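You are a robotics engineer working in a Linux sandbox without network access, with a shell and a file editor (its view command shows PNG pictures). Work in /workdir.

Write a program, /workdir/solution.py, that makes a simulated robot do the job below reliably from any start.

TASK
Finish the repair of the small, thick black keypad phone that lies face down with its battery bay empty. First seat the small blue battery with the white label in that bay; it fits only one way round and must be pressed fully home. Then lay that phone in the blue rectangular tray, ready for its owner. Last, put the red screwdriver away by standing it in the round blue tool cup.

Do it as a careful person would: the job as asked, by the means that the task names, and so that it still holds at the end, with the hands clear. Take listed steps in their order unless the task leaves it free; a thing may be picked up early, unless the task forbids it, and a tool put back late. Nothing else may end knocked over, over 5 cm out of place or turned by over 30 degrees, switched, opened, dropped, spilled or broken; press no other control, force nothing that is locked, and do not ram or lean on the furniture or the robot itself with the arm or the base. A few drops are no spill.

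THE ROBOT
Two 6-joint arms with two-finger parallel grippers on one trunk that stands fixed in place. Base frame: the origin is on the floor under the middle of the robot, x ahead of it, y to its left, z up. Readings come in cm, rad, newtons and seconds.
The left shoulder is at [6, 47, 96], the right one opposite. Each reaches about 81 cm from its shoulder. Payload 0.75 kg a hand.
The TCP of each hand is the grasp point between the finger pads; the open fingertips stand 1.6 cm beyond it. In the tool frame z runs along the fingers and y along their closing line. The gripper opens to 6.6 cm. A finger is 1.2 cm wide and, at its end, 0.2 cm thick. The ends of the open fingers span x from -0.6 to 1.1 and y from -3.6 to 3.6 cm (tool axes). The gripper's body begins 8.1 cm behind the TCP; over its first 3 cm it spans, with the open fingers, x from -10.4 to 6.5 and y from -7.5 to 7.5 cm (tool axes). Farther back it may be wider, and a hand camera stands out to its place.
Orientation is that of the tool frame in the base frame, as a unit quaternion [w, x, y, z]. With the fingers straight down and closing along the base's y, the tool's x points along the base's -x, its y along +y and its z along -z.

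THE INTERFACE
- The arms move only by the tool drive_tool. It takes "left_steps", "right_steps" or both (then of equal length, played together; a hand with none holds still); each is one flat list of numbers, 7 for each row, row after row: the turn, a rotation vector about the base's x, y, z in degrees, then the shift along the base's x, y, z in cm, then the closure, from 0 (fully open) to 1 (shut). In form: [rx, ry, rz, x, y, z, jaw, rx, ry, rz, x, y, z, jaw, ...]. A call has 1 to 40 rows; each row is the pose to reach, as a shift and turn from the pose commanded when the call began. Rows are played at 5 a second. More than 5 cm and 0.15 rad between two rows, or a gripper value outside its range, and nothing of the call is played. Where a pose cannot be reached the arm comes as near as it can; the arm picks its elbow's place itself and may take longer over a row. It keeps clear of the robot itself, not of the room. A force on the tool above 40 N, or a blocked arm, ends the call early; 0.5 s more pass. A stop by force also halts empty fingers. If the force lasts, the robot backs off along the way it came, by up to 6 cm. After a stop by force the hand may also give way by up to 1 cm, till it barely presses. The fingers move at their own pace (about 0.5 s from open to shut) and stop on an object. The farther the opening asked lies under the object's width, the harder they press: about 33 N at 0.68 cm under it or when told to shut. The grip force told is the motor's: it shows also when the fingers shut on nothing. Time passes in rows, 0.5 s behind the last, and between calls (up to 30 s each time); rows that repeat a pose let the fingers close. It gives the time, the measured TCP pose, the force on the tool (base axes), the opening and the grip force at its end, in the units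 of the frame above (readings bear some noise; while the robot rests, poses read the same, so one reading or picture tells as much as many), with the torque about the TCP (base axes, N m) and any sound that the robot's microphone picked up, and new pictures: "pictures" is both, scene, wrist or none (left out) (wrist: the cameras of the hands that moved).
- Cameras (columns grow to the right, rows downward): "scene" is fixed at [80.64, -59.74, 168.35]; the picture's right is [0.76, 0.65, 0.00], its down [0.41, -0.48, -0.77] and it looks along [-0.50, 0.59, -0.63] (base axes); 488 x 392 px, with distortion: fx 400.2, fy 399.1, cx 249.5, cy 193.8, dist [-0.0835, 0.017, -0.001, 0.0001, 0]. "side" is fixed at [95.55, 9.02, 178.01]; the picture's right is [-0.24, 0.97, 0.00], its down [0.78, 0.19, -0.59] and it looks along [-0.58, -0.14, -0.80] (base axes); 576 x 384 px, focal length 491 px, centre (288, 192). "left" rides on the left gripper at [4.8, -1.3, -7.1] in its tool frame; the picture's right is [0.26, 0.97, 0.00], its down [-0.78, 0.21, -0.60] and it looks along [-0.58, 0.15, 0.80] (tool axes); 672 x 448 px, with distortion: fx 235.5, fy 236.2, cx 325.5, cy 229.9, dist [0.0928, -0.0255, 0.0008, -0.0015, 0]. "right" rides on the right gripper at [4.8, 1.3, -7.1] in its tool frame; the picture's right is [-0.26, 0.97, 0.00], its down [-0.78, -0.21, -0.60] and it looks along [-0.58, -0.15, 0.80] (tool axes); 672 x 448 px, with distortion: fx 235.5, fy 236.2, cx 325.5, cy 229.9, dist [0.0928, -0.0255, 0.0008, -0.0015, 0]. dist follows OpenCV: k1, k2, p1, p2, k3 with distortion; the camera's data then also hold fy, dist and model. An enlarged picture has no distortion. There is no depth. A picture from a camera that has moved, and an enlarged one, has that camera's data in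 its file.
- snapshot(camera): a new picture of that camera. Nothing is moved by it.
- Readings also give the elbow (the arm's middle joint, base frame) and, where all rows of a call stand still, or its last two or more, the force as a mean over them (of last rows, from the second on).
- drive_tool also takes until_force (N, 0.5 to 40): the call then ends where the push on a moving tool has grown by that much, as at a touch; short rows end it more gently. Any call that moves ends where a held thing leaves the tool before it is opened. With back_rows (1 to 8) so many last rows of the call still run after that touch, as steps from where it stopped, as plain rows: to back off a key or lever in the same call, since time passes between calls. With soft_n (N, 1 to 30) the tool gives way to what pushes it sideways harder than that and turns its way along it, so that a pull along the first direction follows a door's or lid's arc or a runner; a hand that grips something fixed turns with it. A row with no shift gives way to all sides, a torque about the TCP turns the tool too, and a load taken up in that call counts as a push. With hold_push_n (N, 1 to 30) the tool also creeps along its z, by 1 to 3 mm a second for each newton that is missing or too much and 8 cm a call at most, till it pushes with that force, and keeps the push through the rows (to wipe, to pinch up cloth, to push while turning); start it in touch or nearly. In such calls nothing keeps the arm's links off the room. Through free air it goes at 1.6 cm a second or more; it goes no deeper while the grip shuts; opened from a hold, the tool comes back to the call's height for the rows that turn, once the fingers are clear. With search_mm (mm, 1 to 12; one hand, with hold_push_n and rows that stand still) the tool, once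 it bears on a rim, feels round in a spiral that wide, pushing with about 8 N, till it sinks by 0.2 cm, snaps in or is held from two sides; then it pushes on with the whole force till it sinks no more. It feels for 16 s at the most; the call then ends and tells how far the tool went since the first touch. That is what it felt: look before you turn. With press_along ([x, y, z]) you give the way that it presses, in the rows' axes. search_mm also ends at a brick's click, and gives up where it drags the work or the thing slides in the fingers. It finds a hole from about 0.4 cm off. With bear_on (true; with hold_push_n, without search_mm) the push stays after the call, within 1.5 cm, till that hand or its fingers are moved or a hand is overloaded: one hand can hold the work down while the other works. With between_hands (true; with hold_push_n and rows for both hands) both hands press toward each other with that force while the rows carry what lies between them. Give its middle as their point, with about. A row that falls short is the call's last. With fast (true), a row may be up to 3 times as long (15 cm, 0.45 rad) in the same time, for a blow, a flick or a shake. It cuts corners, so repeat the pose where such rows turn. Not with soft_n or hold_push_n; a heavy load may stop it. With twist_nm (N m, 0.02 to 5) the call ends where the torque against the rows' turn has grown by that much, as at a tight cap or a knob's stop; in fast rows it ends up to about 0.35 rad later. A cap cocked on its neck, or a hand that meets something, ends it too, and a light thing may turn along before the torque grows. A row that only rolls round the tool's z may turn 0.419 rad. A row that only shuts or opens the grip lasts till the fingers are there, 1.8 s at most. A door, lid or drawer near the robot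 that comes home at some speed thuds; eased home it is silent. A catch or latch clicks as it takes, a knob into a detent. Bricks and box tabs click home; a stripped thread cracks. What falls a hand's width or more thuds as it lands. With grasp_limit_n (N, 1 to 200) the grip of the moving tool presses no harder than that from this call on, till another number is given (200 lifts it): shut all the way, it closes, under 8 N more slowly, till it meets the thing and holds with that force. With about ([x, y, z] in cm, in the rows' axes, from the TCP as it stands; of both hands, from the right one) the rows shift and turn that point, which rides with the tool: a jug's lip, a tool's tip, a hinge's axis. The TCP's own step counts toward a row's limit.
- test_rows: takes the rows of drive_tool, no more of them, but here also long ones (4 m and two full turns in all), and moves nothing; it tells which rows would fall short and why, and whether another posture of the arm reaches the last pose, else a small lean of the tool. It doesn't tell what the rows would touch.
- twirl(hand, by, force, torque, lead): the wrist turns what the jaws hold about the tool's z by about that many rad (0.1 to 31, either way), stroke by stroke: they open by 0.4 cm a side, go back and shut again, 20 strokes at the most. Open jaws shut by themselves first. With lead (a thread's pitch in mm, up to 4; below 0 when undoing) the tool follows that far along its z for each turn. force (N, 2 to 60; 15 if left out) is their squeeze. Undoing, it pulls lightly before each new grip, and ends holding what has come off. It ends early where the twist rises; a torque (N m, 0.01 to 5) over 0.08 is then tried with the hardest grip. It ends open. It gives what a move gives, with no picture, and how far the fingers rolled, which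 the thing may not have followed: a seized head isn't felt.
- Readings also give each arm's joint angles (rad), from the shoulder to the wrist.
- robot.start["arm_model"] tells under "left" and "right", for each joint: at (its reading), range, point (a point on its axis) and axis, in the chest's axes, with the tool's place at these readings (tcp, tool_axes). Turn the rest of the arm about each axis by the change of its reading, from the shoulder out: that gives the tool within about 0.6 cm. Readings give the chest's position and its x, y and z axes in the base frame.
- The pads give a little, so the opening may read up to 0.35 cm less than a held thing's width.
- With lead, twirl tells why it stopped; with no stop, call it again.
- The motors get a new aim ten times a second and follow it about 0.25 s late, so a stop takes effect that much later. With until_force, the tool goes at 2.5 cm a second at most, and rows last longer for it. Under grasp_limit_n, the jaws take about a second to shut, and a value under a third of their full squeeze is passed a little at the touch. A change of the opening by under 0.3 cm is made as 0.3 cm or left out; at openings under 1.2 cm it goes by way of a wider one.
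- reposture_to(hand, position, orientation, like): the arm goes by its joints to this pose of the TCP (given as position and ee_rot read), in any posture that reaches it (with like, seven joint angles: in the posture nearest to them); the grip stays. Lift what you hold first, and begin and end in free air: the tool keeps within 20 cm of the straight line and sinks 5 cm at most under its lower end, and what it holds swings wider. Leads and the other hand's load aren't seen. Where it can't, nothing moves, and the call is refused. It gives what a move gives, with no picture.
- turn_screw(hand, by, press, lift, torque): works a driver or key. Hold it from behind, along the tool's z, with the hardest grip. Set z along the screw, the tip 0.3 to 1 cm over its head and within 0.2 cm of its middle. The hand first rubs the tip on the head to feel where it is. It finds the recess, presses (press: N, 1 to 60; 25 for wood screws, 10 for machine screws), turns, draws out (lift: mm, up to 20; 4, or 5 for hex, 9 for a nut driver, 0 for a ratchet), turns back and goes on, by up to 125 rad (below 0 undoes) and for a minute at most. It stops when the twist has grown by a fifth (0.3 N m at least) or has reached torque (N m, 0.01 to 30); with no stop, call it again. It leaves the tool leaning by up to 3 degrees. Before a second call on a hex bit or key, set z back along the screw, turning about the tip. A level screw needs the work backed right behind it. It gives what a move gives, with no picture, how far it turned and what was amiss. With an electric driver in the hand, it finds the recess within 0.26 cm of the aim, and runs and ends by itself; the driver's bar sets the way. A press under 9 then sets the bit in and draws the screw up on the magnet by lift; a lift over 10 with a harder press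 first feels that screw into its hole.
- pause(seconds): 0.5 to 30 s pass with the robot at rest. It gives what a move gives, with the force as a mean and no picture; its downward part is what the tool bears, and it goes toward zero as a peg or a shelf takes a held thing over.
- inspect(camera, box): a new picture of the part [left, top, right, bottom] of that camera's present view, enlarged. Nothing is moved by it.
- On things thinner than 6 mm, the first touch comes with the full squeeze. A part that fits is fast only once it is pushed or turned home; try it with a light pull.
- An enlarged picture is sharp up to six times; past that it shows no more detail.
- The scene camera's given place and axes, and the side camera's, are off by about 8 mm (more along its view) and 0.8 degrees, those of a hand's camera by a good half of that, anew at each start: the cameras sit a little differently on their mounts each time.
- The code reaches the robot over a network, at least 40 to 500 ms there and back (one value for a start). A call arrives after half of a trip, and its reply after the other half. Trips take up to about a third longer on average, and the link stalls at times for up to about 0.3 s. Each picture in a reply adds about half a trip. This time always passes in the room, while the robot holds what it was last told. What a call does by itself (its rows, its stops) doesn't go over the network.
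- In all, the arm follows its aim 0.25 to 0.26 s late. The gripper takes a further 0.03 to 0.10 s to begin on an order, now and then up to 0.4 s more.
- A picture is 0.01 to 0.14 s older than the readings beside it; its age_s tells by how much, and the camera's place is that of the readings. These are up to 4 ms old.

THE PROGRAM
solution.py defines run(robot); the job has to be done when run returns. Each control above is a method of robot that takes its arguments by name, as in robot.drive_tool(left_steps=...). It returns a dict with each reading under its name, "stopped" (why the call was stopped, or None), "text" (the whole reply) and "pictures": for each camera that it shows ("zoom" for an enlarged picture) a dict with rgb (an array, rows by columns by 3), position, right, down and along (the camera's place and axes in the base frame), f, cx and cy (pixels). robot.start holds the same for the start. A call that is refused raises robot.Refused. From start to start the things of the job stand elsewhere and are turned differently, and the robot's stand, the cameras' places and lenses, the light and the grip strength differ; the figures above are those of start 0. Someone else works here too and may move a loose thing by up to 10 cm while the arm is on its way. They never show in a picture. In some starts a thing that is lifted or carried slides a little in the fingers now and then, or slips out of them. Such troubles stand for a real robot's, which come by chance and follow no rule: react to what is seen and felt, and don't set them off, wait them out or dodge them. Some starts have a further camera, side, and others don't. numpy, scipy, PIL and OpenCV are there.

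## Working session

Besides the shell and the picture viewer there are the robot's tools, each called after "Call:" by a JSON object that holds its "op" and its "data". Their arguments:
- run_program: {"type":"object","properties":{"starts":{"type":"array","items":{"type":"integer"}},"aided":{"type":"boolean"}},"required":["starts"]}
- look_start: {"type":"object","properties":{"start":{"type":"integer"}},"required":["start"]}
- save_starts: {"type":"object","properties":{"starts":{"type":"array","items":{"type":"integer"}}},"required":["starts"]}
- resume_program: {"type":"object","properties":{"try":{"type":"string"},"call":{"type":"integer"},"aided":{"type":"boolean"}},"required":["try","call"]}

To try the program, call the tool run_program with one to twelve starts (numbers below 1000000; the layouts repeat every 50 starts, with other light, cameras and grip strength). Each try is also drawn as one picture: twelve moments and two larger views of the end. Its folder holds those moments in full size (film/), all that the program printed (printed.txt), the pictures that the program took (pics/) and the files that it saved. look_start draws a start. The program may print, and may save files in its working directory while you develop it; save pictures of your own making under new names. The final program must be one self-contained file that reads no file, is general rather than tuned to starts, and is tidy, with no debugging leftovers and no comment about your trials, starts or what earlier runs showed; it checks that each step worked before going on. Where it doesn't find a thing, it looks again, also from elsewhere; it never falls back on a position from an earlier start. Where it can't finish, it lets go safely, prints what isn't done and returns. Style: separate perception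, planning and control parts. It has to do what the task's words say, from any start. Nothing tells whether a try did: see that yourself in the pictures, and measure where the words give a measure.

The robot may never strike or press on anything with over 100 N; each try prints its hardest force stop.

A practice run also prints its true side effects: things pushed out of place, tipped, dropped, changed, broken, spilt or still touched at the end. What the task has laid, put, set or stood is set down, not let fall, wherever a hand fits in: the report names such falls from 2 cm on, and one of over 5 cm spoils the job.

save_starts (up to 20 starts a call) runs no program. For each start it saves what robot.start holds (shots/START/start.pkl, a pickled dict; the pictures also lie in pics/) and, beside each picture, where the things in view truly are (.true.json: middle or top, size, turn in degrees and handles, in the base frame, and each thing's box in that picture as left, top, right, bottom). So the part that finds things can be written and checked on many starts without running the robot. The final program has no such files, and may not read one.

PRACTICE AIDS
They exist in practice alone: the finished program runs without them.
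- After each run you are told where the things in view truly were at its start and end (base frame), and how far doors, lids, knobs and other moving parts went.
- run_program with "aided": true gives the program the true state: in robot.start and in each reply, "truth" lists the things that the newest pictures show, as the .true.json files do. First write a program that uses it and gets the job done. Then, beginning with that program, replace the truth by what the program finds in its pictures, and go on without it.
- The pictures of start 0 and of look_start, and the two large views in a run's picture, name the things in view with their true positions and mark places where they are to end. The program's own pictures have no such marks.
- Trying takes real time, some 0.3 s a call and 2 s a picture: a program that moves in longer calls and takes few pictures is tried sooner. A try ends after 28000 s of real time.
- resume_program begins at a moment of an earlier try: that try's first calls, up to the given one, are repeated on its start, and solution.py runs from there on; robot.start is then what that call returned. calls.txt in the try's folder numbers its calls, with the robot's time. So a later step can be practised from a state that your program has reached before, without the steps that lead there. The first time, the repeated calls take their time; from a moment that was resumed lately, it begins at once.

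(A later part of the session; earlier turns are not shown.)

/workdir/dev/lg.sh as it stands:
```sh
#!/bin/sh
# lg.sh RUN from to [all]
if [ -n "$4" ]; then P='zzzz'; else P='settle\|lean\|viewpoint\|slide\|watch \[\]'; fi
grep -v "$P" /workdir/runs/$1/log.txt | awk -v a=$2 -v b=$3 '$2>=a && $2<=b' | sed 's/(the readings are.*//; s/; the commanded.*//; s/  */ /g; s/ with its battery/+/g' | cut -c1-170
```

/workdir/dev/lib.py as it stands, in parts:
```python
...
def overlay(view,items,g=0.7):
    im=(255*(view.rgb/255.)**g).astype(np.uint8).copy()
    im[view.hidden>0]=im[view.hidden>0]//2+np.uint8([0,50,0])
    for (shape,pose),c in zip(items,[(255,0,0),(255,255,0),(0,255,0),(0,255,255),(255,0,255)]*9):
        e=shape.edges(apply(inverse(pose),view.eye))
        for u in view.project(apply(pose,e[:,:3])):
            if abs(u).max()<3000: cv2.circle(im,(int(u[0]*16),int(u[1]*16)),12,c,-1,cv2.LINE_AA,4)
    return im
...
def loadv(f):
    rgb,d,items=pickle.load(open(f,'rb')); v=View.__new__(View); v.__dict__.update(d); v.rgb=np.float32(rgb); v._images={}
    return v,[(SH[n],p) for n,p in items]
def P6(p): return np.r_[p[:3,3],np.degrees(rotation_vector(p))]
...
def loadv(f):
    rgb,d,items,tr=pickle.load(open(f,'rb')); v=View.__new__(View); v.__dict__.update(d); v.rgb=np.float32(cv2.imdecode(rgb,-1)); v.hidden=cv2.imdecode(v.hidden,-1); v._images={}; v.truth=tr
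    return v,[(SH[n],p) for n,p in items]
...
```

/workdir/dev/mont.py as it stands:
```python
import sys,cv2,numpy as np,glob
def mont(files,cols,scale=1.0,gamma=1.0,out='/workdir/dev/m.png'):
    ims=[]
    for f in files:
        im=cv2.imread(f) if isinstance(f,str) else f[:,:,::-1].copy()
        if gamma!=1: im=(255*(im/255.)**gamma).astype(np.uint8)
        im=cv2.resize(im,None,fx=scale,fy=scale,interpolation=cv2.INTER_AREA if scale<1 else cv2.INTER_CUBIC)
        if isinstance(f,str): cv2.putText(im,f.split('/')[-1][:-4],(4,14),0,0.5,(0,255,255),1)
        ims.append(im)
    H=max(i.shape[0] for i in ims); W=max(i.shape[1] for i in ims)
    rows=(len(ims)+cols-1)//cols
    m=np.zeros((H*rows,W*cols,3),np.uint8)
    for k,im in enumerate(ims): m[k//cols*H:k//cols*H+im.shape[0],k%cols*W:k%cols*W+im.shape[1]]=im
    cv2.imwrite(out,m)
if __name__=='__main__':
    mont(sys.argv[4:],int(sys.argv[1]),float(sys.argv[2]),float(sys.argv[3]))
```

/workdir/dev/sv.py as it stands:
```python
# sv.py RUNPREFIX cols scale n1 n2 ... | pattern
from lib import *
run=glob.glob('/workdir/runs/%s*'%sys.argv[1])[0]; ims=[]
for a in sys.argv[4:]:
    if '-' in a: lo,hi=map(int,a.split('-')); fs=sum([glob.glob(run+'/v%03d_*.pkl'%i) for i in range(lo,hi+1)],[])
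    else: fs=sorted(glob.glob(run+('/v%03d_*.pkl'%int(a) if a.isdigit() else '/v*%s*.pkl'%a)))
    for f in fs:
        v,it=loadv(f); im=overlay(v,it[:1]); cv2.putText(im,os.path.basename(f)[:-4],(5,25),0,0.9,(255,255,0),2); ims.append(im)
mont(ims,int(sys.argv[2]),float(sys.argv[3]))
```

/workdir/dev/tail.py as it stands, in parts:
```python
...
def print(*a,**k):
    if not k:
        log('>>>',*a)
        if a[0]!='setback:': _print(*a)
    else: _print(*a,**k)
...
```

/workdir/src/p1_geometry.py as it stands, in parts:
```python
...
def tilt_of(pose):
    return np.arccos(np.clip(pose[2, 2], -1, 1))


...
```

```bash
cd /workdir/dev; ./lg.sh 016_start7 120 330
```

```text
 72 125.4 travel right [ 25. -40.88 113. ] err [0.09 0.12 1.27] 1.4 q [ 0.29 -0.27 1.54 0.03 1.89 0.28]
 75 137.2 travel left [31.34 -1.79 96.39] err [-0.11 0.16 -1.15] 1.4 q [-1.14 0.8 0.85 0.13 1.34 -0.63]
 76 137.2 v026_Loaded doubt 2.0 sup 0.99 seen 0.92 delta [-1.34 -0.61 -0.18 -2.97 -0.76 0.53] TRUE err (-0.0 1.1 0.6) foot 90.0
 77 137.2 PLAN phone+ left cost 1.9 y -0.2 tilt 12 roll 0 cam -1 goal tilt 12
 79 141.7 travel left [31.77 -0.4 93.89] err [-0.04 0.05 -0.43] 0.4 q [-1.1 0.78 0.94 0.07 1.28 -0.6 ]
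 80 141.7 v027_Loaded doubt 0.8 sup 1.00 seen 0.93 delta [ 0.05 -0.03 0.09 0.01 -0.25 0.23] TRUE err (0.2 1.0 0.3) foot 90.0
 87 151.9 v028_Loaded doubt 0.3 sup 0.93 seen 0.91 delta [-0. -0. -0.02 -0.06 0.12 0.12] TRUE err (0.2 1.0 0.2) foot 90.0
 91 158.6 GRIP 5.12
 93 160.6 v029_held sup 0.94 seen 0.86 delta [-0.05 0.02 -0.03 -0.09 -0.08 -0.04]
 93 160.6 PLAN phone+ left cost 1.8 y -0.2 tilt 12 roll -0 cam -1 goal tilt 12
 94 163.3 STOPPED stopped in row 5 (left hand): the held thing left the tool
 94 163.3 >>> setback: the phone+ slipped out of the fingers
 97 164.9 v030_Loaded doubt 2.0 sup 0.99 seen 0.98 delta [ 0. 0.02 -0.02 -0.26 0.04 -0.01] TRUE err (0.3 0.9 -0.5) foot 90.0
 97 164.9 TRAY False [-14.81 -7.63 0. 0. 0. 176.39]
 97 164.9 PLAN phone+ left cost 1.9 y -0.2 tilt 12 roll 0 cam -1 goal tilt 12
 99 169.4 travel left [31.94 -0.47 96.39] err [-0.06 0.12 -0.18] 0.4 q [-1.09 0.77 0.88 0.06 1.35 -0.55]
100 169.4 v031_Loaded doubt 2.0 sup 1.00 seen 0.92 delta [ 0.05 -0.05 0.09 -0.12 -0.11 0.07] TRUE err (0.2 1.0 2.0) foot 90.0
101 169.4 PLAN phone+ left cost 1.9 y -0.2 tilt 12 roll 0 cam -1 goal tilt 12
103 173.6 travel left [31.89 -0.48 93.89] err [-0.01 0.05 -0.03] 0.3 q [-1.1 0.78 0.94 0.07 1.28 -0.57]
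104 173.6 v032_Loaded doubt 0.8 sup 0.99 seen 0.93 delta [-0.04 -0.01 -0.02 -0.05 0.08 0.16] TRUE err (0.2 1.0 2.1) foot 90.0
110 182.1 v033_Loaded doubt 0.3 sup 0.94 seen 0.91 delta [ 0. -0.01 0.01 -0.05 0.14 0.1 ] TRUE err (0.2 1.0 2.0) foot 90.0
111 184.5 GRIP 5.12
113 186.6 v034_held sup 0.95 seen 0.84 delta [-0.05 0.02 0.02 -0.08 -0.09 0.05]
113 186.6 PLAN phone+ left cost 1.9 y -0.2 tilt 12 roll -0 cam -1 goal tilt 12
114 195.9 travel left [26.2 17.96 96.87] err [-0.03 -0.16 1.21] 0.9 q [-1. 0.12 1.75 0.07 1.11 -0.55]
115 195.9 v035_Tray_FAIL doubt 1.6
118 195.9 v036_Tray doubt 2.0 sup 0.80 seen 1.00 delta [-0. -0.01 -0. 0.06 -0.07 0. ] TRUE err (-0.1 0.2 -0.4) foot 90.0
119 205.5 travel left [ 22.32 2.13 107.05] err [ 0.11 -0.11 -0.67] 0.7 q [-1.26 0.54 0.9 0.1 1.58 -0.77]
120 205.5 v037_Tray doubt 2.0 sup 0.90 seen 0.90 delta [ 1.23 0.42 0.07 -0.06 0.65 1.73] TRUE err (0.0 1.5 1.3) foot 90.0
121 205.5 v038_held sup 0.99 seen 0.87 delta [ 0. -0.04 -0.67 -1.58 0.05 0.77]
121 205.5 PLAN phone+ left cost 1.3 y -0.1 tilt 14 roll -0 cam -1 goal tilt 14
122 212.4 STOPPED stopped in row 23 (left hand): the held thing left the tool
122 212.4 HEARD thud
122 212.4 >>> setback: the phone+ slipped out of the fingers
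135 234.6 travel left [ 25. 40.9 113. ] err [ 0.07 -0.08 0.59] 1.1 q [-0.29 -0.27 1.56 -0.02 1.88 -0.31]
147 254.1 travel left [ 32. 28.21 110. ] err [-0.05 -0.03 -0.69] 1.5 q [-0.68 0.02 1.46 0.09 1.58 -0.69]
150 262.7 travel left [ 32. 9.4 110. ] err [ 0.09 -0.12 -0.51] 0.9 q [-1.02 0.52 0.82 0.14 1.73 -1. ]
153 269.1 FORCE left [-12.3, 12.2, -11.1]
153 269.1 travel left [ 42. 14.1 110. ] err [0.1 0.06 0.09] 0.6 q [-0.78 0.65 0.6 0.1 1.8 -0.77]
156 277.0 travel left [ 44. 30.56 110. ] err [-0.02 0.05 0.11] 0.7 q [-0.43 0.31 1.1 0.05 1.61 -0.44]
158 284.4 travel left [ 25. 40.9 113. ] err [-0.09 0.06 0.85] 1.5 q [-0.29 -0.28 1.56 -0.02 1.89 -0.31]
160 289.8 travel right [ 32. -28.19 110. ] err [-0.03 -0.01 -0.55] 1.2 q [ 0.69 -0. 1.49 -0.1 1.55 0.65]
163 299.1 travel right [ 32. -9.4 110. ] err [ 0.04 0.11 -0.43] 0.9 q [ 1.03 0.51 0.85 -0.16 1.71 0.98]
166 305.1 travel right [ 42. -14.1 110. ] err [ 0.1 0.05 -0.32] 0.4 q [ 0.79 0.62 0.66 -0.11 1.74 0.74]
169 313.2 travel right [ 44. -30.54 110. ] err [ 0.04 -0.06 0.52] 0.7 q [ 0.44 0.29 1.12 -0.06 1.58 0.4 ]
170 313.2 >>> setback: cannot find the phone+
```

```bash
cd /workdir/dev; python sv.py 016_start7 3 0.8 35 36 37 38 34 29
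```

```text
(no output)
```

View /workdir/dev/m.png

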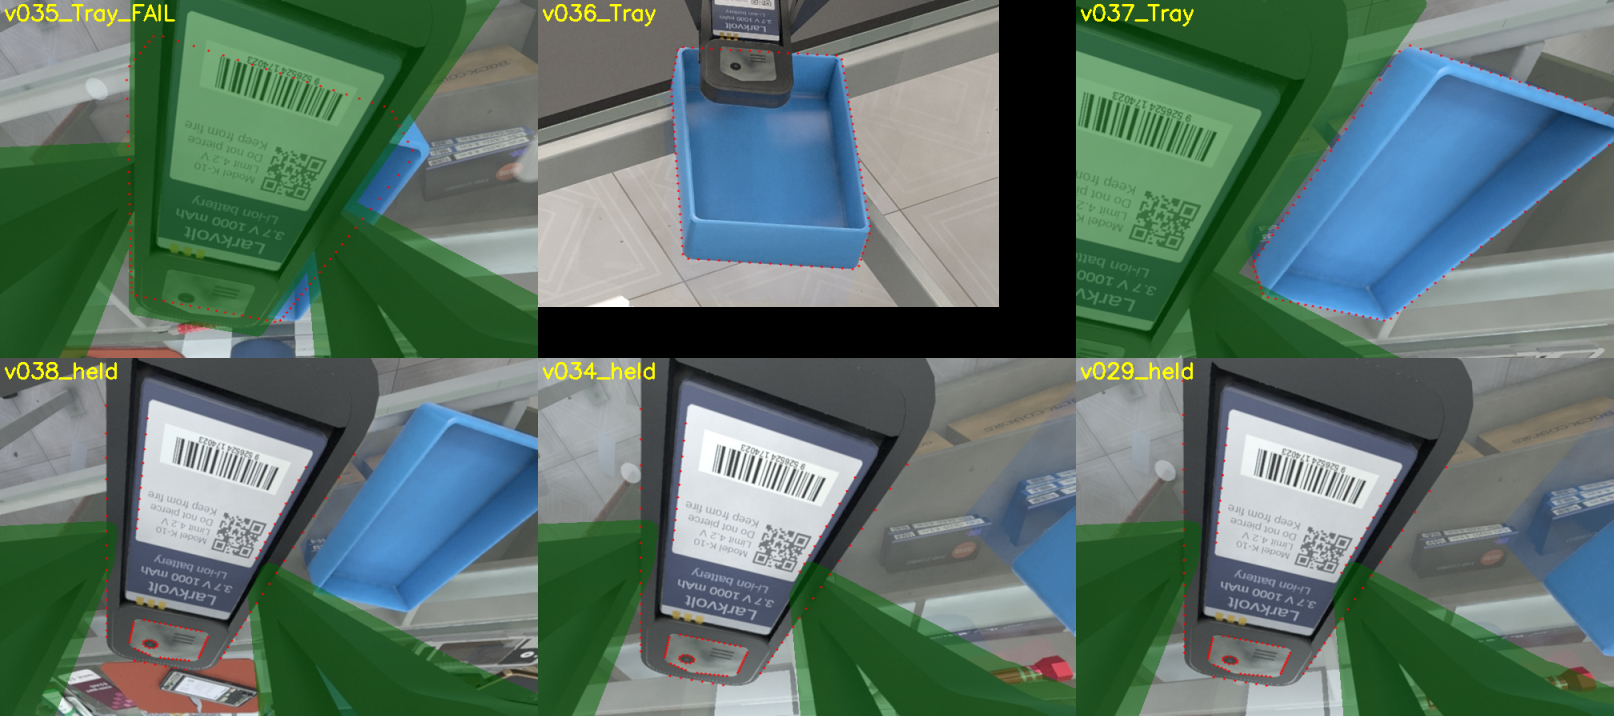

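```bash
cd /workdir/dev; ./lg.sh 016_start13 11 130 | cut -c1-150 | head -60; echo; ./lg.sh 016_start1 35 130 | cut -c1-150
```

```text
 4 17.7 travel right [ 25. -40.89 113. ] err [-0.13 -0.3 0.71] 1.0 q [ 0.28 -0.3 1.59 0.02 1.85 0.28]
 5 17.7 fingers 0.96 [ 0.13 0.49 -0.22 -0. 0.02 -0.4 ]
 7 17.7 v001_Batter doubt 2.0 sup 1.00 seen 1.00 delta [-0.19 0.04 0.22 -0.46 0.51 0.07] TRUE err (-0.5 -1.0 -0.2) foot 90.0
 8 17.7 v002_Phone doubt 2.0 sup 0.97 seen 1.00 delta [ 0.38 -0.22 0.5 -1.52 0.17 0.94] TRUE err (-0.2 -0.1 -0.4) foot 90.0
 9 17.7 v003_Tray doubt 2.0 sup 0.83 seen 1.00 delta [ 0.05 0.04 0.04 -0.84 -0.79 0.35] TRUE err (-0.4 -0.6 -0.4) foot 90.0
 10 17.7 v004_Cup doubt 2.0 sup 1.00 seen 1.00 delta [-0.02 0.16 0.25 -0.84 0.2 0.16] TRUE err (-0.3 -0.6 90.8) foot 90.0
 11 17.7 v005_Screwd doubt 2.0 sup 0.72 seen 1.00 delta [-0.43 0.22 -0.67 2.95 -0.05 -1.77] TRUE err (-0.8 -1.3 -2.2) foot 89.9
 11 17.7 detour [ 39.51 -4.94 90. -0. -0. -165. ] 5.618053274234814
 11 17.7 PLAN phone right cost 0.7 y -0.2 tilt -18 roll 0 cam -1 goal tilt 18
 14 34.5 travel right [44.47 -4.68 96.18] err [-0.24 -0.13 -1.39] 2.2 q [ 0.9 0.85 0.8 -0.21 1.3 -2.38]
 15 34.5 v006_Phone doubt 2.0 sup 0.97 seen 0.99 delta [ 0.91 -0.18 0.19 -1.06 -1.15 1.7 ] TRUE err (-0.2 0.8 1.3) foot 90.0
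 16 34.5 PLAN phone right cost 0.8 y -0.2 tilt -18 roll 0 cam -1 goal tilt 18
 18 38.1 travel right [44.44 -3.89 93.68] err [ 0.04 -0.03 -0.51] 0.6 q [ 0.91 0.84 0.87 -0.21 1.17 -2.39]
 19 38.1 v007_Phone doubt 0.8 sup 1.00 seen 0.97 delta [-0.01 0.04 0.06 -0.02 0.15 -0.07] TRUE err (-0.3 0.6 -0.5) foot 90.0
 25 45.5 v008_Phone doubt 0.3 sup 0.98 seen 0.94 delta [ 0.01 -0.02 -0.02 -0.15 0.12 0.03] TRUE err (-0.3 0.7 -0.4) foot 90.0
 26 47.5 GRIP 5.12
 28 49.3 v009_held sup 0.97 seen 0.84 delta [ 0.21 0.05 0.03 0.23 0.22 -0.1 ]
 30 60.8 travel right [39.88 -5.55 93.88] err [-0.03 0.05 0.48] 3.0 q [0.77 0.76 0.97 0.33 1.29 1.98]
 31 60.8 v010_held sup 1.00 seen 0.85 delta [-0.07 -0.31 -0.22 -2.03 0.01 0.1 ]
 35 67.5 LET GO
 36 69.7 PLAN battery right cost 1.1 y 0.0 tilt -6 roll 0 cam -1 goal tilt 6
 38 75.5 travel right [ 49.08 -18.19 95.1 ] err [ 0.02 -0.03 0.33] 3.1 q [0.55 0.89 0.67 0.1 1.68 0.53]
 39 75.5 v011_Batter doubt 2.0 sup 1.00 seen 1.00 delta [-0.54 0.47 -0.19 0.55 0.78 -0.27] TRUE err (-0.0 0.3 -0.5) foot 90.0
 40 75.5 PLAN battery right cost 1.4 y 0.0 tilt -6 roll 0 cam -1 goal tilt 6
 42 79.2 travel right [ 49.49 -17.73 92.6 ] err [-0.29 0.06 -0.26] 0.4 q [0.57 0.88 0.81 0.07 1.51 0.54]
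 43 79.2 v012_Batter doubt 0.8 sup 1.00 seen 1.00 delta [-0.03 0.02 0.04 -0.1 -0.04 0.04] TRUE err (-0.1 0.3 -0.2) foot 90.0
 49 86.5 v013_Batter doubt 0.3 sup 1.00 seen 1.00 delta [ 0.01 -0.01 0. 0. 0. 0.01] TRUE err (-0.1 0.3 -0.2) foot 90.0
 50 88.0 GRIP 3.77
 52 89.8 v014_held sup 1.00 seen 0.83 delta [ 0.02 -0.02 0.22 -0.13 -0.03 0.15]
 53 93.7 STOPPED stopped in row 13 (right hand): the held thing left the tool
 53 93.7 >>> setback: the battery slipped out of the fingers
 56 95.2 v015_Batter_FAIL doubt 2.0
 60 95.2 v016_Batter_FAIL doubt 2.0
 61 95.2 v017_Batter_FAIL doubt 2.0
 62 95.2 v018_Batter_FAIL doubt 2.0
 71 118.9 travel right [ 25. -40.89 113. ] err [0.16 0.04 1.16] 1.5 q [ 0.26 -0.31 1.58 0.05 1.83 0.25]
 73 118.9 v019_Batter doubt 2.0 sup 1.00 seen 1.00 delta [-0.58 -0.55 1.03 -1.7 -6.9 -3.42] TRUE err (-0.2 0.1 -0.1) foot 90.0
 75 129.4 travel right [43.51 -8.68 95.92] err [-0.27 -0.08 -1.28] 1.7 q [ 0.87 0.77 0.93 -0.19 1.33 1.1 ]
 76 129.4 v020_PhoneB doubt 2.0 sup 0.93 seen 0.78 delta [ 0.14 0.02 0.12 -0.71 -0.01 1.4 ] TRUE err (-0.4 0.4 0.4) foot 90.0
 77 129.4 v021_Batter doubt 2.0 sup 0.94 seen 1.00 delta [-0.04 -0.19 0.27 -0.51 -0.42 -1.08] TRUE err (-0.3 0.2 -1.1) foot 90.0
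 77 129.4 BAY False [ -5.55 8.42 -0.16 -3.06 -13.38 30.05]
 77 129.4 detour None inf
 77 129.4 >>> setback: no grip brings the battery there
 77 129.4 BAY False [ -5.55 8.42 -0.16 -3.06 -13.38 30.05]
 77 129.4 detour None inf
 77 129.4 >>> setback: no grip brings the battery there
 77 129.4 BAY False [ -5.55 8.42 -0.16 -3.06 -13.38 30.05]
 77 129.4 detour None inf
 77 129.4 >>> setback: no grip brings the battery there
 77 129.4 BAY False [ -5.55 8.42 -0.16 -3.06 -13.38 30.05]
 77 129.4 detour None inf
 77 129.4 >>> setback: no grip brings the battery there
 77 129.4 BAY False [ -5.55 8.42 -0.16 -3.06 -13.38 30.05]
 77 129.4 detour None inf
 77 129.4 >>> setback: no grip brings the battery there
 77 129.4 BAY False [ -5.55 8.42 -0.16 -3.06 -13.38 30.05]
 77 129.4 detour None inf
 77 129.4 >>> setback: no grip brings the battery there
 77 129.4 BAY False [ -5.55 8.42 -0.16 -3.06 -13.38 30.05]
 77 129.4 detour None inf

 26 35.1 v009_held sup 1.00 seen 0.83 delta [ 0.08 0.03 0.03 0.14 -0.05 -0.09]
 27 42.9 STOPPED stopped in row 34 (right hand): the held thing left the tool
 27 42.9 >>> setback: the battery slipped out of the fingers
 30 44.2 v010_Batter doubt 2.0 sup 1.00 seen 0.89 delta [-0. 0. -0.01 0.15 -0.28 -0.04] TRUE err (-0.1 0.4 -0.9) foot 90.0
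 32 48.6 travel right [ 45.8 -23.52 95.98] err [ 0.05 0.05 -0.15] 0.2 q [ 0.57 0.51 1.3 -0.09 1.23 -2.6 ]
 33 48.6 v011_Batter doubt 2.0 sup 1.00 seen 1.00 delta [ 0.1 -0.04 0.14 -0.11 0.18 0.22] TRUE err (-0.1 0.4 -0.7) foot 90.0
 33 48.6 detour None inf
 33 48.6 PLAN battery right cost 2.3 y 0.0 tilt 0 roll 0 cam +1 goal tilt 0
 36 62.1 travel right [ 46.87 -24.16 95.86] err [-0.13 -0.08 0.68] 2.4 q [0.37 0.51 1.31 0.36 1.23 0.19]
 37 62.1 v012_Batter doubt 2.0 sup 1.00 seen 1.00 delta [-0.23 0.02 -0.21 -0.39 0.73 -0.55] TRUE err (-0.1 0.3 -1.3) foot 90.0
 38 62.1 PLAN battery right cost 12.3 y -2.4 tilt -6 roll -11 cam +1 goal tilt 13
 40 66.6 travel right [ 49.4 -24.02 93.39] err [-0.01 -0.06 -0.81] 1.0 q [0.41 0.72 1.08 0.18 1.36 0.32]
 41 66.6 v013_Batter doubt 0.8 sup 1.00 seen 0.89 delta [ 0.11 0.02 -0.01 0.23 -0.39 0.22] TRUE err (-0.1 0.4 -1.1) foot 90.0
 49 76.4 v014_Batter doubt 0.3 sup 1.00 seen 0.89 delta [-0. 0.02 0. 0.04 -0.02 -0.02] TRUE err (-0.1 0.4 -1.1) foot 90.0
 50 78.0 GRIP 0.0
 50 78.0 >>> setback: the grip missed the battery
 51 79.9 detour None inf
 51 79.9 detour [ 49.02 -28.09 90. 0. 0. 15. ] 8.057482216991122
 51 79.9 PLAN battery right cost 7.5 y -2.4 tilt -18 roll -11 cam +1 goal tilt 21
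 53 89.9 travel right [ 49.68 -23.87 95.79] err [ 0.03 -0.03 0.27] 0.5 q [0.39 0.86 0.74 0.25 1.74 0.32]
 54 89.9 v015_Batter doubt 2.0 sup 0.91 seen 1.00 delta [-0.97 0.12 -0.57 -1.73 22.34 -7.08] TRUE err (-0.1 0.3 -1.4) foot 90.0
 55 89.9 PLAN battery right cost 3.1 y 0.0 tilt -6 roll 0 cam +1 goal tilt 6
 57 96.0 travel right [ 46.87 -24.64 92.6 ] err [0.02 0.09 0.63] 0.8 q [0.5 0.65 1.17 0.02 1.37 0.55]
 58 96.0 v016_Batter doubt 0.8 sup 1.00 seen 1.00 delta [ 0.32 -0.02 0.22 0.28 -0.05 0.75] TRUE err (-0.1 0.2 6.7) foot 90.0
 62 101.5 FORCE right [-0.4, -3.7, 15.8]
 63 102.9 FORCE right [1.3, -2.6, 17.9]
 64 104.2 STOPPED stopped in row 4 (right hand): the force on the tool passed its limit at 40 N 
 64 104.2 >>> setback: the right arm was stopped: stopped in row 4 (right hand): the force on the tool passed its limit at 40 N 
 65 106.2 detour [ 35.02 -20.09 90. 0. 0. 15. ] 7.235078924648823
 65 106.2 PLAN phone right cost 1.8 y -0.2 tilt -6 roll 0 cam -1 goal tilt 6
 68 118.5 travel right [ 42.42 -18.4 96.22] err [0.24 0.14 0.27] 3.6 q [ 0.71 0.57 1.19 -0.1 1.35 -2.35]
 69 118.5 v017_Phone doubt 2.0 sup 0.94 seen 1.00 delta [-0.58 0.4 0.1 0.31 -1.14 7.1 ] TRUE err (0.0 0.3 6.2) foot 90.0
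 70 118.5 PLAN phone right cost 3.9 y -0.2 tilt -30 roll 0 cam -1 goal tilt 30
 72 125.3 travel right [ 41.38 -19.08 93.57] err [-0.1 -0.08 0.24] 0.4 q [ 0.83 0.34 1.72 -0.57 0.75 -2.01]
 73 125.3 v018_Phone doubt 0.8 sup 0.99 seen 1.00 delta [0.49 0.29 0.25 0.38 0. 1.04] TRUE err (-0.3 0.7 0.2) foot 90.0
```

```bash
cd /workdir/dev; python - <<'E'
from lib import *
ims=[]
for run,ns in (('016_start13',(15,19,21)),('016_start1',(10,12,14,15,16))):
    for n in ns:
        f=glob.glob('/workdir/runs/%s/v%03d_*.pkl'%(run,n))[0]
        v,it=loadv(f); im=overlay(v,it[:1]); cv2.putText(im,run[4:]+' '+os.path.basename(f)[:-4],(5,25),0,0.9,(255,255,0),2); ims.append(im)
        print(n,P6(it[0][1]),np.degrees(S.tilt_of(it[0][1])) if 'S' in globals() else '')
mont(ims,3,0.8)
E
cat lib.py
```

```text
15 [  47.14  -10.21   90.12   -1.36    1.3  -128.48] 
19 [  46.78  -10.34   90.44  -16.37    1.38 -132.99] 
21 [  46.71  -10.17   90.71  -17.2     1.61 -134.02] 
10 [ 46.39 -23.51  90.64  18.27 -18.15  89.67] 
12 [ 46.42 -23.59  90.53  17.2  -17.76  89.35] 
14 [ 46.38 -23.49  90.56  17.71 -17.91  89.55] 
15 [ 46.27 -24.17  89.66  -0.22  -0.7   83.56] 
16 [ 46.29 -24.33  90.22   0.25   0.18  91.66] 
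import glob
for f in sorted(glob.glob('/workdir/src/p*.py')): exec(compile(open(f).read(),f,'exec'))
import pickle, json, os, sys, time
from mont import mont
np.set_printoptions(suppress=True,precision=2,linewidth=170)
def overlay(view,items,g=0.7):
    im=(255*(view.rgb/255.)**g).astype(np.uint8).copy()
    im[view.hidden>0]=im[view.hidden>0]//2+np.uint8([0,50,0])
    for (shape,pose),c in zip(items,[(255,0,0),(255,255,0),(0,255,0),(0,255,255),(255,0,255)]*9):
        e=shape.edges(apply(inverse(pose),view.eye))
        for u in view.project(apply(pose,e[:,:3])):
            if abs(u).max()<3000: cv2.circle(im,(int(u[0]*16),int(u[1]*16)),12,c,-1,cv2.LINE_AA,4)
    return im
NAMES={'battery':'blue battery','phone':'keypad phone','tray':'blue parts tray','cup':'blue tool cup','screwdriver':'red screwdriver'}
def true_pose(t,shape):
    t=t.get(NAMES[shape.name])
    return None if t is None else flat_pose(*t['centre'][:2],np.radians(t['yaw']))@shift(z=shape.rest_height)
SH={s.name:s for s in (BATTERY,PHONE,LOADED_PHONE,TRAY,CUP,SCREWDRIVER)}
def loadv(f):
    rgb,d,items=pickle.load(open(f,'rb')); v=View.__new__(View); v.__dict__.update(d); v.rgb=np.float32(rgb); v._images={}
    return v,[(SH[n],p) for n,p in items]
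def P6(p): return np.r_[p[:3,3],np.degrees(rotation_vector(p))]
SH={type(s).__name__:s for s in (BATTERY,PHONE,PHONE_BACK,LOADED_PHONE,TRAY,CUP,SCREWDRIVER)}
def loadv(f):
    rgb,d,items,tr=pickle.load(open(f,'rb')); v=View.__new__(View); v.__dict__.update(d); v.rgb=np.float32(cv2.imdecode(rgb,-1)); v.hidden=cv2.imdecode(v.hidden,-1); v._images={}; v.truth=tr
    return v,[(SH[n],p) for n,p in items]
def detail(v,sh,pose,width=None,g=0.7):
    im=(255*(v.rgb/255.)**g).astype(np.uint8).copy(); im[v.hidden>0]=im[v.hidden>0]//2+np.uint8([0,50,0])
    m=measure_edges(sh,v,pose,width or sh.search_widths[-1])
    if m is None: return im
    pts,nor,tg,found,rad=m[:5]; px=v.project(apply(pose,pts)); miss=np.sum((px-tg)*nor,1)/rad
    for u,f,mm in zip(px,found,miss):
        c=(0,255,0) if f and abs(mm)<0.45 else (255,160,0) if f else (255,0,0)
        cv2.circle(im,(int(u[0]*16),int(u[1]*16)),24,c,-1,cv2.LINE_AA,4)
    return im
```

View /workdir/dev/m.png

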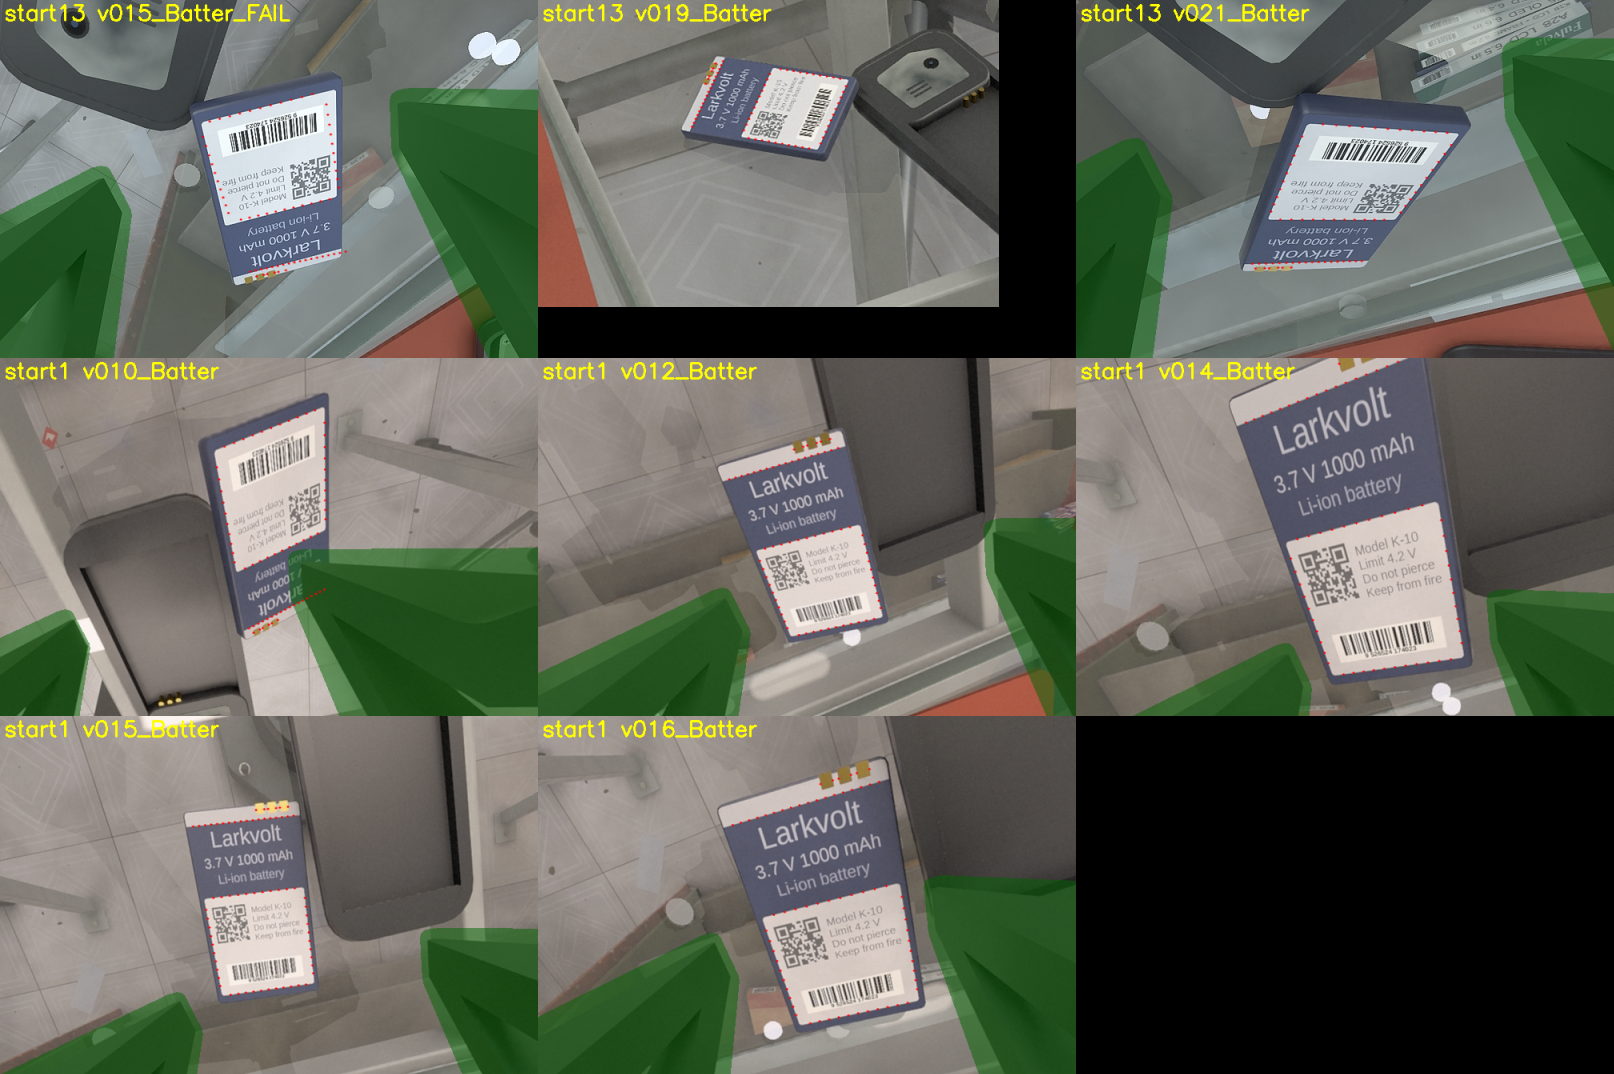

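```bash
cd /workdir/dev; ./lg.sh 016_start2 290 480 | cut -c1-150; echo; ./lg.sh 016_start1 285 420 | cut -c1-150
```

```text
148 296.0 travel right [40.12 -1.96 95.61] err [-0.03 -0.22 -1.36] 2.4 q [0.83 0.85 0.81 0.27 1.32 2.45]
149 296.0 v042_Screwd doubt 2.0 sup 0.82 seen 1.00 delta [ 0.02 -0.5 0.25 0.33 0.08 1.15] TRUE err (0.1 -0.6 -0.8) foot 89.7
151 296.0 PLAN screwdriver right cost 3.0 y -4.4 tilt -18 roll 0 cam +1 goal tilt 79
153 301.9 travel right [40.25 -2.48 93.11] err [-0.14 0.12 -0.25] 0.3 q [0.82 0.82 0.9 0.29 1.23 2.38]
154 301.9 v043_Screwd doubt 0.8 sup 0.80 seen 1.00 delta [ 0.08 0.02 0.04 -0.11 -0.01 -0.27] TRUE err (0.3 -0.6 -2.2) foot 89.7
161 314.6 GRIP 0.7
163 316.6 v044_held sup 0.89 seen 0.58 delta [ 0.06 -0.17 0.22 -1.88 -0.01 0.44]
163 316.6 PLAN screwdriver right cost 2.8 y -4.1 tilt -20 roll -0 cam +1 goal tilt 77
165 327.8 travel right [ 52.54 9.31 103.16] err [0.22 0.28 0.01] 3.6 q [ 0.97 0.99 0.65 -0.89 0.45 1.03]
166 327.8 v045_Cup_FAIL doubt 2.0
169 327.8 v046_Cup doubt 2.0 sup 0.97 seen 1.00 delta [ 0.02 -0. -0.01 -0.13 -0.2 0.3 ] TRUE err (-0.5 0.0 -49.3) foot 90.0
170 335.9 travel right [ 43.37 12.35 105.16] err [ 0.07 0.13 -0.1 ] 0.3 q [ 1.16 0.88 0.83 -1.25 0.57 1.45]
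171 335.9 v047_Cup doubt 2.0 sup 0.68 seen 0.39 delta [-2.63 -2.28 -0.45 2.5 2.15 0.17] TRUE err (-3.1 -2.3 -49.8) foot 90.0
171 335.9 >>> setback: the cup has moved
171 335.9 PLAN screwdriver right cost 1.8 y -4.1 tilt -20 roll -0 cam +1 goal tilt 70
172 342.4 travel right [ 51.11 6.78 103.33] err [-0.24 -0.12 0. ] 0.5 q [ 0.96 0.84 0.87 -0.83 0.42 1.08]
173 342.4 v048_Cup_FAIL doubt 2.0
176 342.4 v049_Cup doubt 2.0 sup 0.99 seen 1.00 delta [ 0. 0.01 -0.01 0.1 -0.09 -0.29] TRUE err (-2.6 -2.9 -50.3) foot 90.0
177 352.9 travel right [ 32.72 6.81 105.33] err [0.12 0.02 0.68] 0.7 q [ 1.3 0.54 1.28 -1.24 0.67 1.61]
178 352.9 v050_Cup doubt 2.0 sup 0.99 seen 1.00 delta [ 4.97 0.36 -0.65 -0.75 -1.73 0.43] TRUE err (2.4 -2.5 -49.6) foot 90.0
178 352.9 >>> setback: the cup has moved
178 352.9 PLAN screwdriver right cost 2.8 y -4.1 tilt -20 roll -0 cam +1 goal tilt 77
179 361.9 travel right [ 54.94 6.96 103.16] err [-0.1 -0.04 -0.77] 0.8 q [ 0.92 0.96 0.83 -1.29 0.31 1.48]
180 361.9 v051_Cup doubt 2.0 sup 0.97 seen 0.48 delta [ 0.02 0.52 0.59 1.57 -0.28 -0.03] TRUE err (1.9 -1.8 -50.0) foot 90.0
181 361.9 v052_held_FAIL
183 366.0 v053_held_FAIL
185 377.3 travel right [33.52 -0.4 93.29] err [-0.01 -0.27 1.11] 2.7 q [0.88 0.84 0.87 0.43 1.41 1.69]
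186 377.3 v054_held sup 0.98 seen 0.58 delta [-0.09 0.02 0.08 -1.48 -0.02 -0.48]
188 382.9 FORCE right [2.8, -0.5, 19.4]
189 384.8 FORCE right [-5.7, -11.3, 21.8]
190 386.4 STOPPED stopped in row 4 (right hand): the force on the tool passed its limit at 40 N 
190 386.4 >>> setback: the right arm was stopped: stopped in row 4 (right hand): the force on the tool passed its limit at 40 N 
191 388.7 PLAN screwdriver right cost 3.0 y -4.1 tilt -22 roll -0 cam +1 goal tilt 75
193 399.0 travel right [ 54.98 7.39 103.22] err [ 0.13 0.24 -0.53] 3.3 q [ 0.91 0.98 0.73 -0.96 0.33 1.13]
194 399.0 v055_Cup doubt 2.0 sup 1.00 seen 0.42 delta [-0.18 0.14 -0.2 0.17 -0.3 0.16] TRUE err (1.7 -2.0 -49.8) foot 90.0
195 399.0 v056_held_FAIL
197 402.6 v057_held sup 0.88 seen 0.66 delta [ 0.09 0.01 -0.03 -7.32 0.06 0.26]
197 402.6 PLAN screwdriver right cost 3.4 y -4.0 tilt -29 roll -0 cam +1 goal tilt 75
198 406.2 travel right [ 54.72 7.33 110.11] err [ 0.19 0.25 -0.89] 0.6 q [ 0.92 0.95 0.59 -0.79 0.45 0.94]
200 406.2 v058_Cup doubt 2.0 sup 0.97 seen 1.00 delta [ 0.06 -0.12 0.18 0.25 -0.12 -1.21] TRUE err (-2.6 -2.9 -49.7) foot 90.0
201 406.2 watch ['cup']
201 406.2 >>> setback: the cup has moved
201 406.2 PLAN screwdriver right cost 2.1 y -4.0 tilt -29 roll -0 cam +1 goal tilt 68
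202 413.4 travel right [ 51.15 6.85 103.34] err [-0.31 -0.47 3.73] 2.9 q [ 0.96 0.8 0.89 -0.93 0.4 1.14]
203 413.4 v059_Cup_FAIL doubt 2.0
206 413.4 v060_Cup doubt 2.0 sup 0.97 seen 1.00 delta [ 0.02 -0.04 0.06 -0.05 -0.06 -0.12] TRUE err (-2.6 -2.9 -49.3) foot 90.0
207 423.1 travel right [ 35.85 6.88 105.34] err [-0.03 0.19 -2.48] 2.6 q [ 1.24 0.63 1.27 -1.26 0.6 1.62]
208 423.1 v061_Cup doubt 2.0 sup 0.99 seen 1.00 delta [ 4.36 0.13 -0.3 -1.6 0.52 12.27] TRUE err (1.8 -2.8 -37.7) foot 90.0
208 423.1 >>> setback: the cup has moved
208 423.1 PLAN screwdriver right cost 3.4 y -4.0 tilt -29 roll -0 cam +1 goal tilt 75
209 432.4 travel right [ 55. 6.95 103.11] err [-0.08 -0.03 0.11] 0.7 q [ 0.91 0.95 0.8 -1.15 0.32 1.33]
210 432.4 v062_Cup doubt 2.0 sup 0.96 seen 0.40 delta [-0.06 0.71 0.28 1.77 -0.48 0.6 ] TRUE err (1.8 -1.7 -49.4) foot 90.0
211 432.4 v063_held_FAIL
213 436.1 v064_held sup 0.82 seen 0.61 delta [-0.05 0.1 0.08 2.36 0.01 -0.27]
213 436.1 PLAN screwdriver right cost 3.2 y -4.2 tilt -26 roll 0 cam +1 goal tilt 78
214 439.2 travel right [ 54.66 7.22 110.18] err [ 0.36 0.11 -1.01] 0.9 q [ 0.92 0.94 0.64 -0.92 0.41 1.08]
216 439.2 v065_Cup doubt 2.0 sup 0.97 seen 1.00 delta [ 0.06 -0.12 0.14 0.06 -0.15 0.21] TRUE err (-2.6 -2.9 -49.9) foot 90.0
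217 439.2 watch ['cup']
217 439.2 >>> setback: the cup has moved
217 439.2 PLAN screwdriver right cost 2.0 y -4.2 tilt -26 roll 0 cam +1 goal tilt 71
218 446.5 travel right [ 50.98 6.85 103.42] err [-0.41 -0.27 1.07] 0.6 q [ 0.97 0.82 0.94 -1.12 0.38 1.34]
219 446.5 v066_Cup doubt 2.0 sup 0.79 seen 0.41 delta [ 2.06 0.49 0.41 -0.01 2.11 -0.18] TRUE err (-0.5 -2.4 -50.2) foot 90.0
220 446.5 v067_held sup 0.96 seen 0.63 delta [ 0.05 -0.19 -0.06 -1.78 -0. -0.01]
220 446.5 PLAN screwdriver right cost 3.0 y -3.9 tilt -28 roll 0 cam +1 goal tilt 76
221 452.1 travel right [ 53.1 6.95 110.02] err [ 0.23 0.23 -0.33] 0.4 q [ 0.94 0.88 0.67 -0.79 0.45 0.98]
224 452.1 v068_held sup 1.00 seen 0.63 delta [-0. 0.09 0.05 0.64 -0.04 0.26]
230 468.4 LET GO
233 478.2 travel right [ 48.55 3.54 105.19] err [-0.02 -0.07 -0.31] 0.2 q [ 0.98 0.68 1.2 -1.58 0.35 1.84]
234 478.2 v069_Cup doubt 2.0 sup 0.67 seen 0.44 delta [ 1.04 -0.33 0.12 -0.16 -2.05 -0.03] TRUE err (1.1 -2.7 -50.0) foot 90.0
235 478.2 v070_red red 1.79
235 478.2 >>> Done: the battery is home, the phone lies in the tray and the screwdriver stands in the cup.

177 293.2 travel left [ 25. 40.88 113. ] err [ 0.08 -0.12 1.24] 1.6 q [-0.27 -0.27 1.55 -0.04 1.89 -0.27]
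179 302.3 travel right [ 44.99 -10.54 95.74] err [-0.1 -0.3 -1.2] 1.6 q [ 0.8 0.8 0.86 -0.12 1.42 1.07]
180 302.3 v048_Screwd doubt 2.0 sup 0.84 seen 1.00 delta [ 0.14 -0.38 -0.07 -0.06 -0.14 -0.32] TRUE err (-0.3 0.5 -0.1) foot 89.9
182 302.3 PLAN screwdriver right cost 3.9 y -3.8 tilt 6 roll 0 cam +1 goal tilt 82
184 306.2 travel right [ 47.51 -10.53 93.24] err [-0.06 0. 0.02] 0.2 q [ 0.76 0.87 0.78 -0.11 1.39 1.04]
185 306.2 v049_Screwd doubt 0.8 sup 0.89 seen 0.86 delta [ 0.07 0.06 0.26 1.93 0.05 -0.58] TRUE err (-0.3 0.5 -0.4) foot 89.9
189 312.4 GRIP 0.69
191 314.1 v050_held sup 0.91 seen 0.50 delta [ 0.06 0.01 0.01 1.11 0.03 -0.38]
191 314.1 PLAN screwdriver right cost 3.1 y -3.8 tilt 7 roll 0 cam +1 goal tilt 83
192 323.2 travel right [ 65.83 -7.68 103.05] err [ 0.25 0.21 -0.48] 1.9 q [ 0.7 0.94 0.92 -1.91 0.46 2.01]
193 323.2 v051_Cup doubt 2.0 sup 0.79 seen 0.34 delta [-0.56 0.84 -0.14 -2.33 0.09 0.06] TRUE err (-0.7 0.7 90.1) foot 90.0
194 323.2 v052_held sup 0.80 seen 0.47 delta [ 0.09 -1.41 0.22 -0.29 0.01 -0.25]
194 323.2 >>> setback: no grip brings the screwdriver there
195 332.4 travel right [ 45.63 -14.65 93.62] err [-0.35 -0.13 0.96] 2.8 q [ 0.75 0.83 0.81 -0.17 1.59 2.04]
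196 332.4 v053_held sup 0.89 seen 0.50 delta [-0.07 1.37 -0.15 1.76 0.02 -0.12]
199 338.2 LET GO
200 340.3 PLAN screwdriver right cost 2.1 y -4.4 tilt -12 roll 0 cam +1 goal tilt 78
202 345.3 travel right [ 46.43 -17.11 95.64] err [0.17 0.02 0.16] 0.8 q [0.57 0.69 1.02 0.18 1.37 1.84]
203 345.3 v054_Screwd doubt 2.0 sup 0.79 seen 1.00 delta [ 0.02 -0.2 -0.36 -0.77 0.01 0.11] TRUE err (0.1 0.5 -0.0) foot 89.9
205 345.3 PLAN screwdriver right cost 2.1 y -4.4 tilt -12 roll 0 cam +1 goal tilt 78
207 349.1 travel right [ 46.49 -17.22 93.14] err [-0.16 0.01 0.34] 0.3 q [0.57 0.7 1.09 0.17 1.3 1.82]
208 349.1 v055_Screwd doubt 0.8 sup 0.77 seen 0.87 delta [-0.13 -0.06 0.14 0.81 -0. 0.65] TRUE err (-0.0 0.5 0.5) foot 89.9
212 354.8 GRIP 0.71
214 356.6 v056_held sup 0.96 seen 0.49 delta [-0.03 -0.02 0.23 -2.44 -0.02 0.15]
214 356.6 PLAN screwdriver right cost 1.9 y -4.3 tilt -15 roll 0 cam +1 goal tilt 75
215 359.4 STOPPED stopped in row 6 (right hand): the held thing left the tool
215 359.4 >>> setback: the screwdriver slipped out of the fingers
218 360.8 v057_Screwd doubt 2.0 sup 0.81 seen 1.00 delta [-0.01 0.02 -0.18 -3.54 -0.11 0.03] TRUE err (0.3 0.4 -0.3) foot 89.9
218 360.8 PLAN screwdriver right cost 2.1 y -4.4 tilt -12 roll 0 cam +1 goal tilt 78
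220 365.6 travel right [ 47.59 -18.76 95.64] err [-0.23 -0.13 -0.25] 0.4 q [0.53 0.69 1.03 0.16 1.39 1.75]
221 365.6 v058_Screwd doubt 2.0 sup 0.76 seen 0.89 delta [-0.15 -0.05 0.16 1.45 0.08 0.08] TRUE err (0.2 0.5 -2.0) foot 89.9
223 365.6 PLAN screwdriver right cost 2.1 y -4.4 tilt -12 roll 0 cam +1 goal tilt 78
225 369.6 travel right [ 47.51 -18.96 93.14] err [ 0.06 -0.03 0.11] 0.4 q [0.52 0.7 1.09 0.19 1.31 1.72]
226 369.6 v059_Screwd doubt 0.8 sup 0.79 seen 0.86 delta [-0.02 0.04 -0.04 -0.1 -0.05 -0.43] TRUE err (0.3 0.5 -2.5) foot 89.9
232 378.0 GRIP 0.71
234 379.8 v060_held sup 0.96 seen 0.50 delta [-0.09 -0.17 0.19 -4.27 -0.01 0.5 ]
234 379.8 PLAN screwdriver right cost 2.0 y -4.3 tilt -16 roll -0 cam +1 goal tilt 81
236 391.1 travel right [ 64.05 -6.65 103.24] err [ 0.21 0.28 -0. ] 2.9 q [ 0.72 0.89 0.96 -1.77 0.42 1.85]
237 391.1 v061_Cup doubt 2.0 sup 0.92 seen 0.41 delta [-0.2 -0.07 0.26 -0.65 -1.1 0.69] TRUE err (-0.9 1.1 90.7) foot 90.0
238 391.1 v062_held sup 0.73 seen 0.49 delta [ 0.02 0.11 0.13 1.04 -0. -0.3 ]
238 391.1 PLAN screwdriver right cost 1.7 y -4.4 tilt -15 roll -0 cam +1 goal tilt 75
239 395.1 travel right [ 64.37 -6.4 110.5 ] err [ 0.33 0.12 -1.34] 1.3 q [ 0.73 0.89 0.71 -1.11 0.53 1.14]
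242 395.1 v063_held sup 0.93 seen 0.50 delta [ 0.02 -0.07 -0.01 -0.31 -0.03 0.23]
247 406.4 LET GO
250 414.9 travel right [ 58.88 -7.47 105.43] err [ 0.02 -0.01 -0.27] 0.5 q [ 0.79 0.71 1.16 -1.6 0.52 1.72]
251 414.9 v064_Cup doubt 2.0 sup 0.93 seen 0.44 delta [ 0.29 -0.04 0.03 0.19 -0.43 0.27] TRUE err (-0.9 1.2 90.3) foot 90.0
252 414.9 v065_red red 5.01
252 414.9 >>> Done: the battery is home, the phone lies in the tray and the screwdriver stands in the cup.
```

```bash
cd /workdir/dev; python sv.py 016_start2 3 0.8 45 47 50 51 52 53 66 69 70
```

```text
(no output)
```

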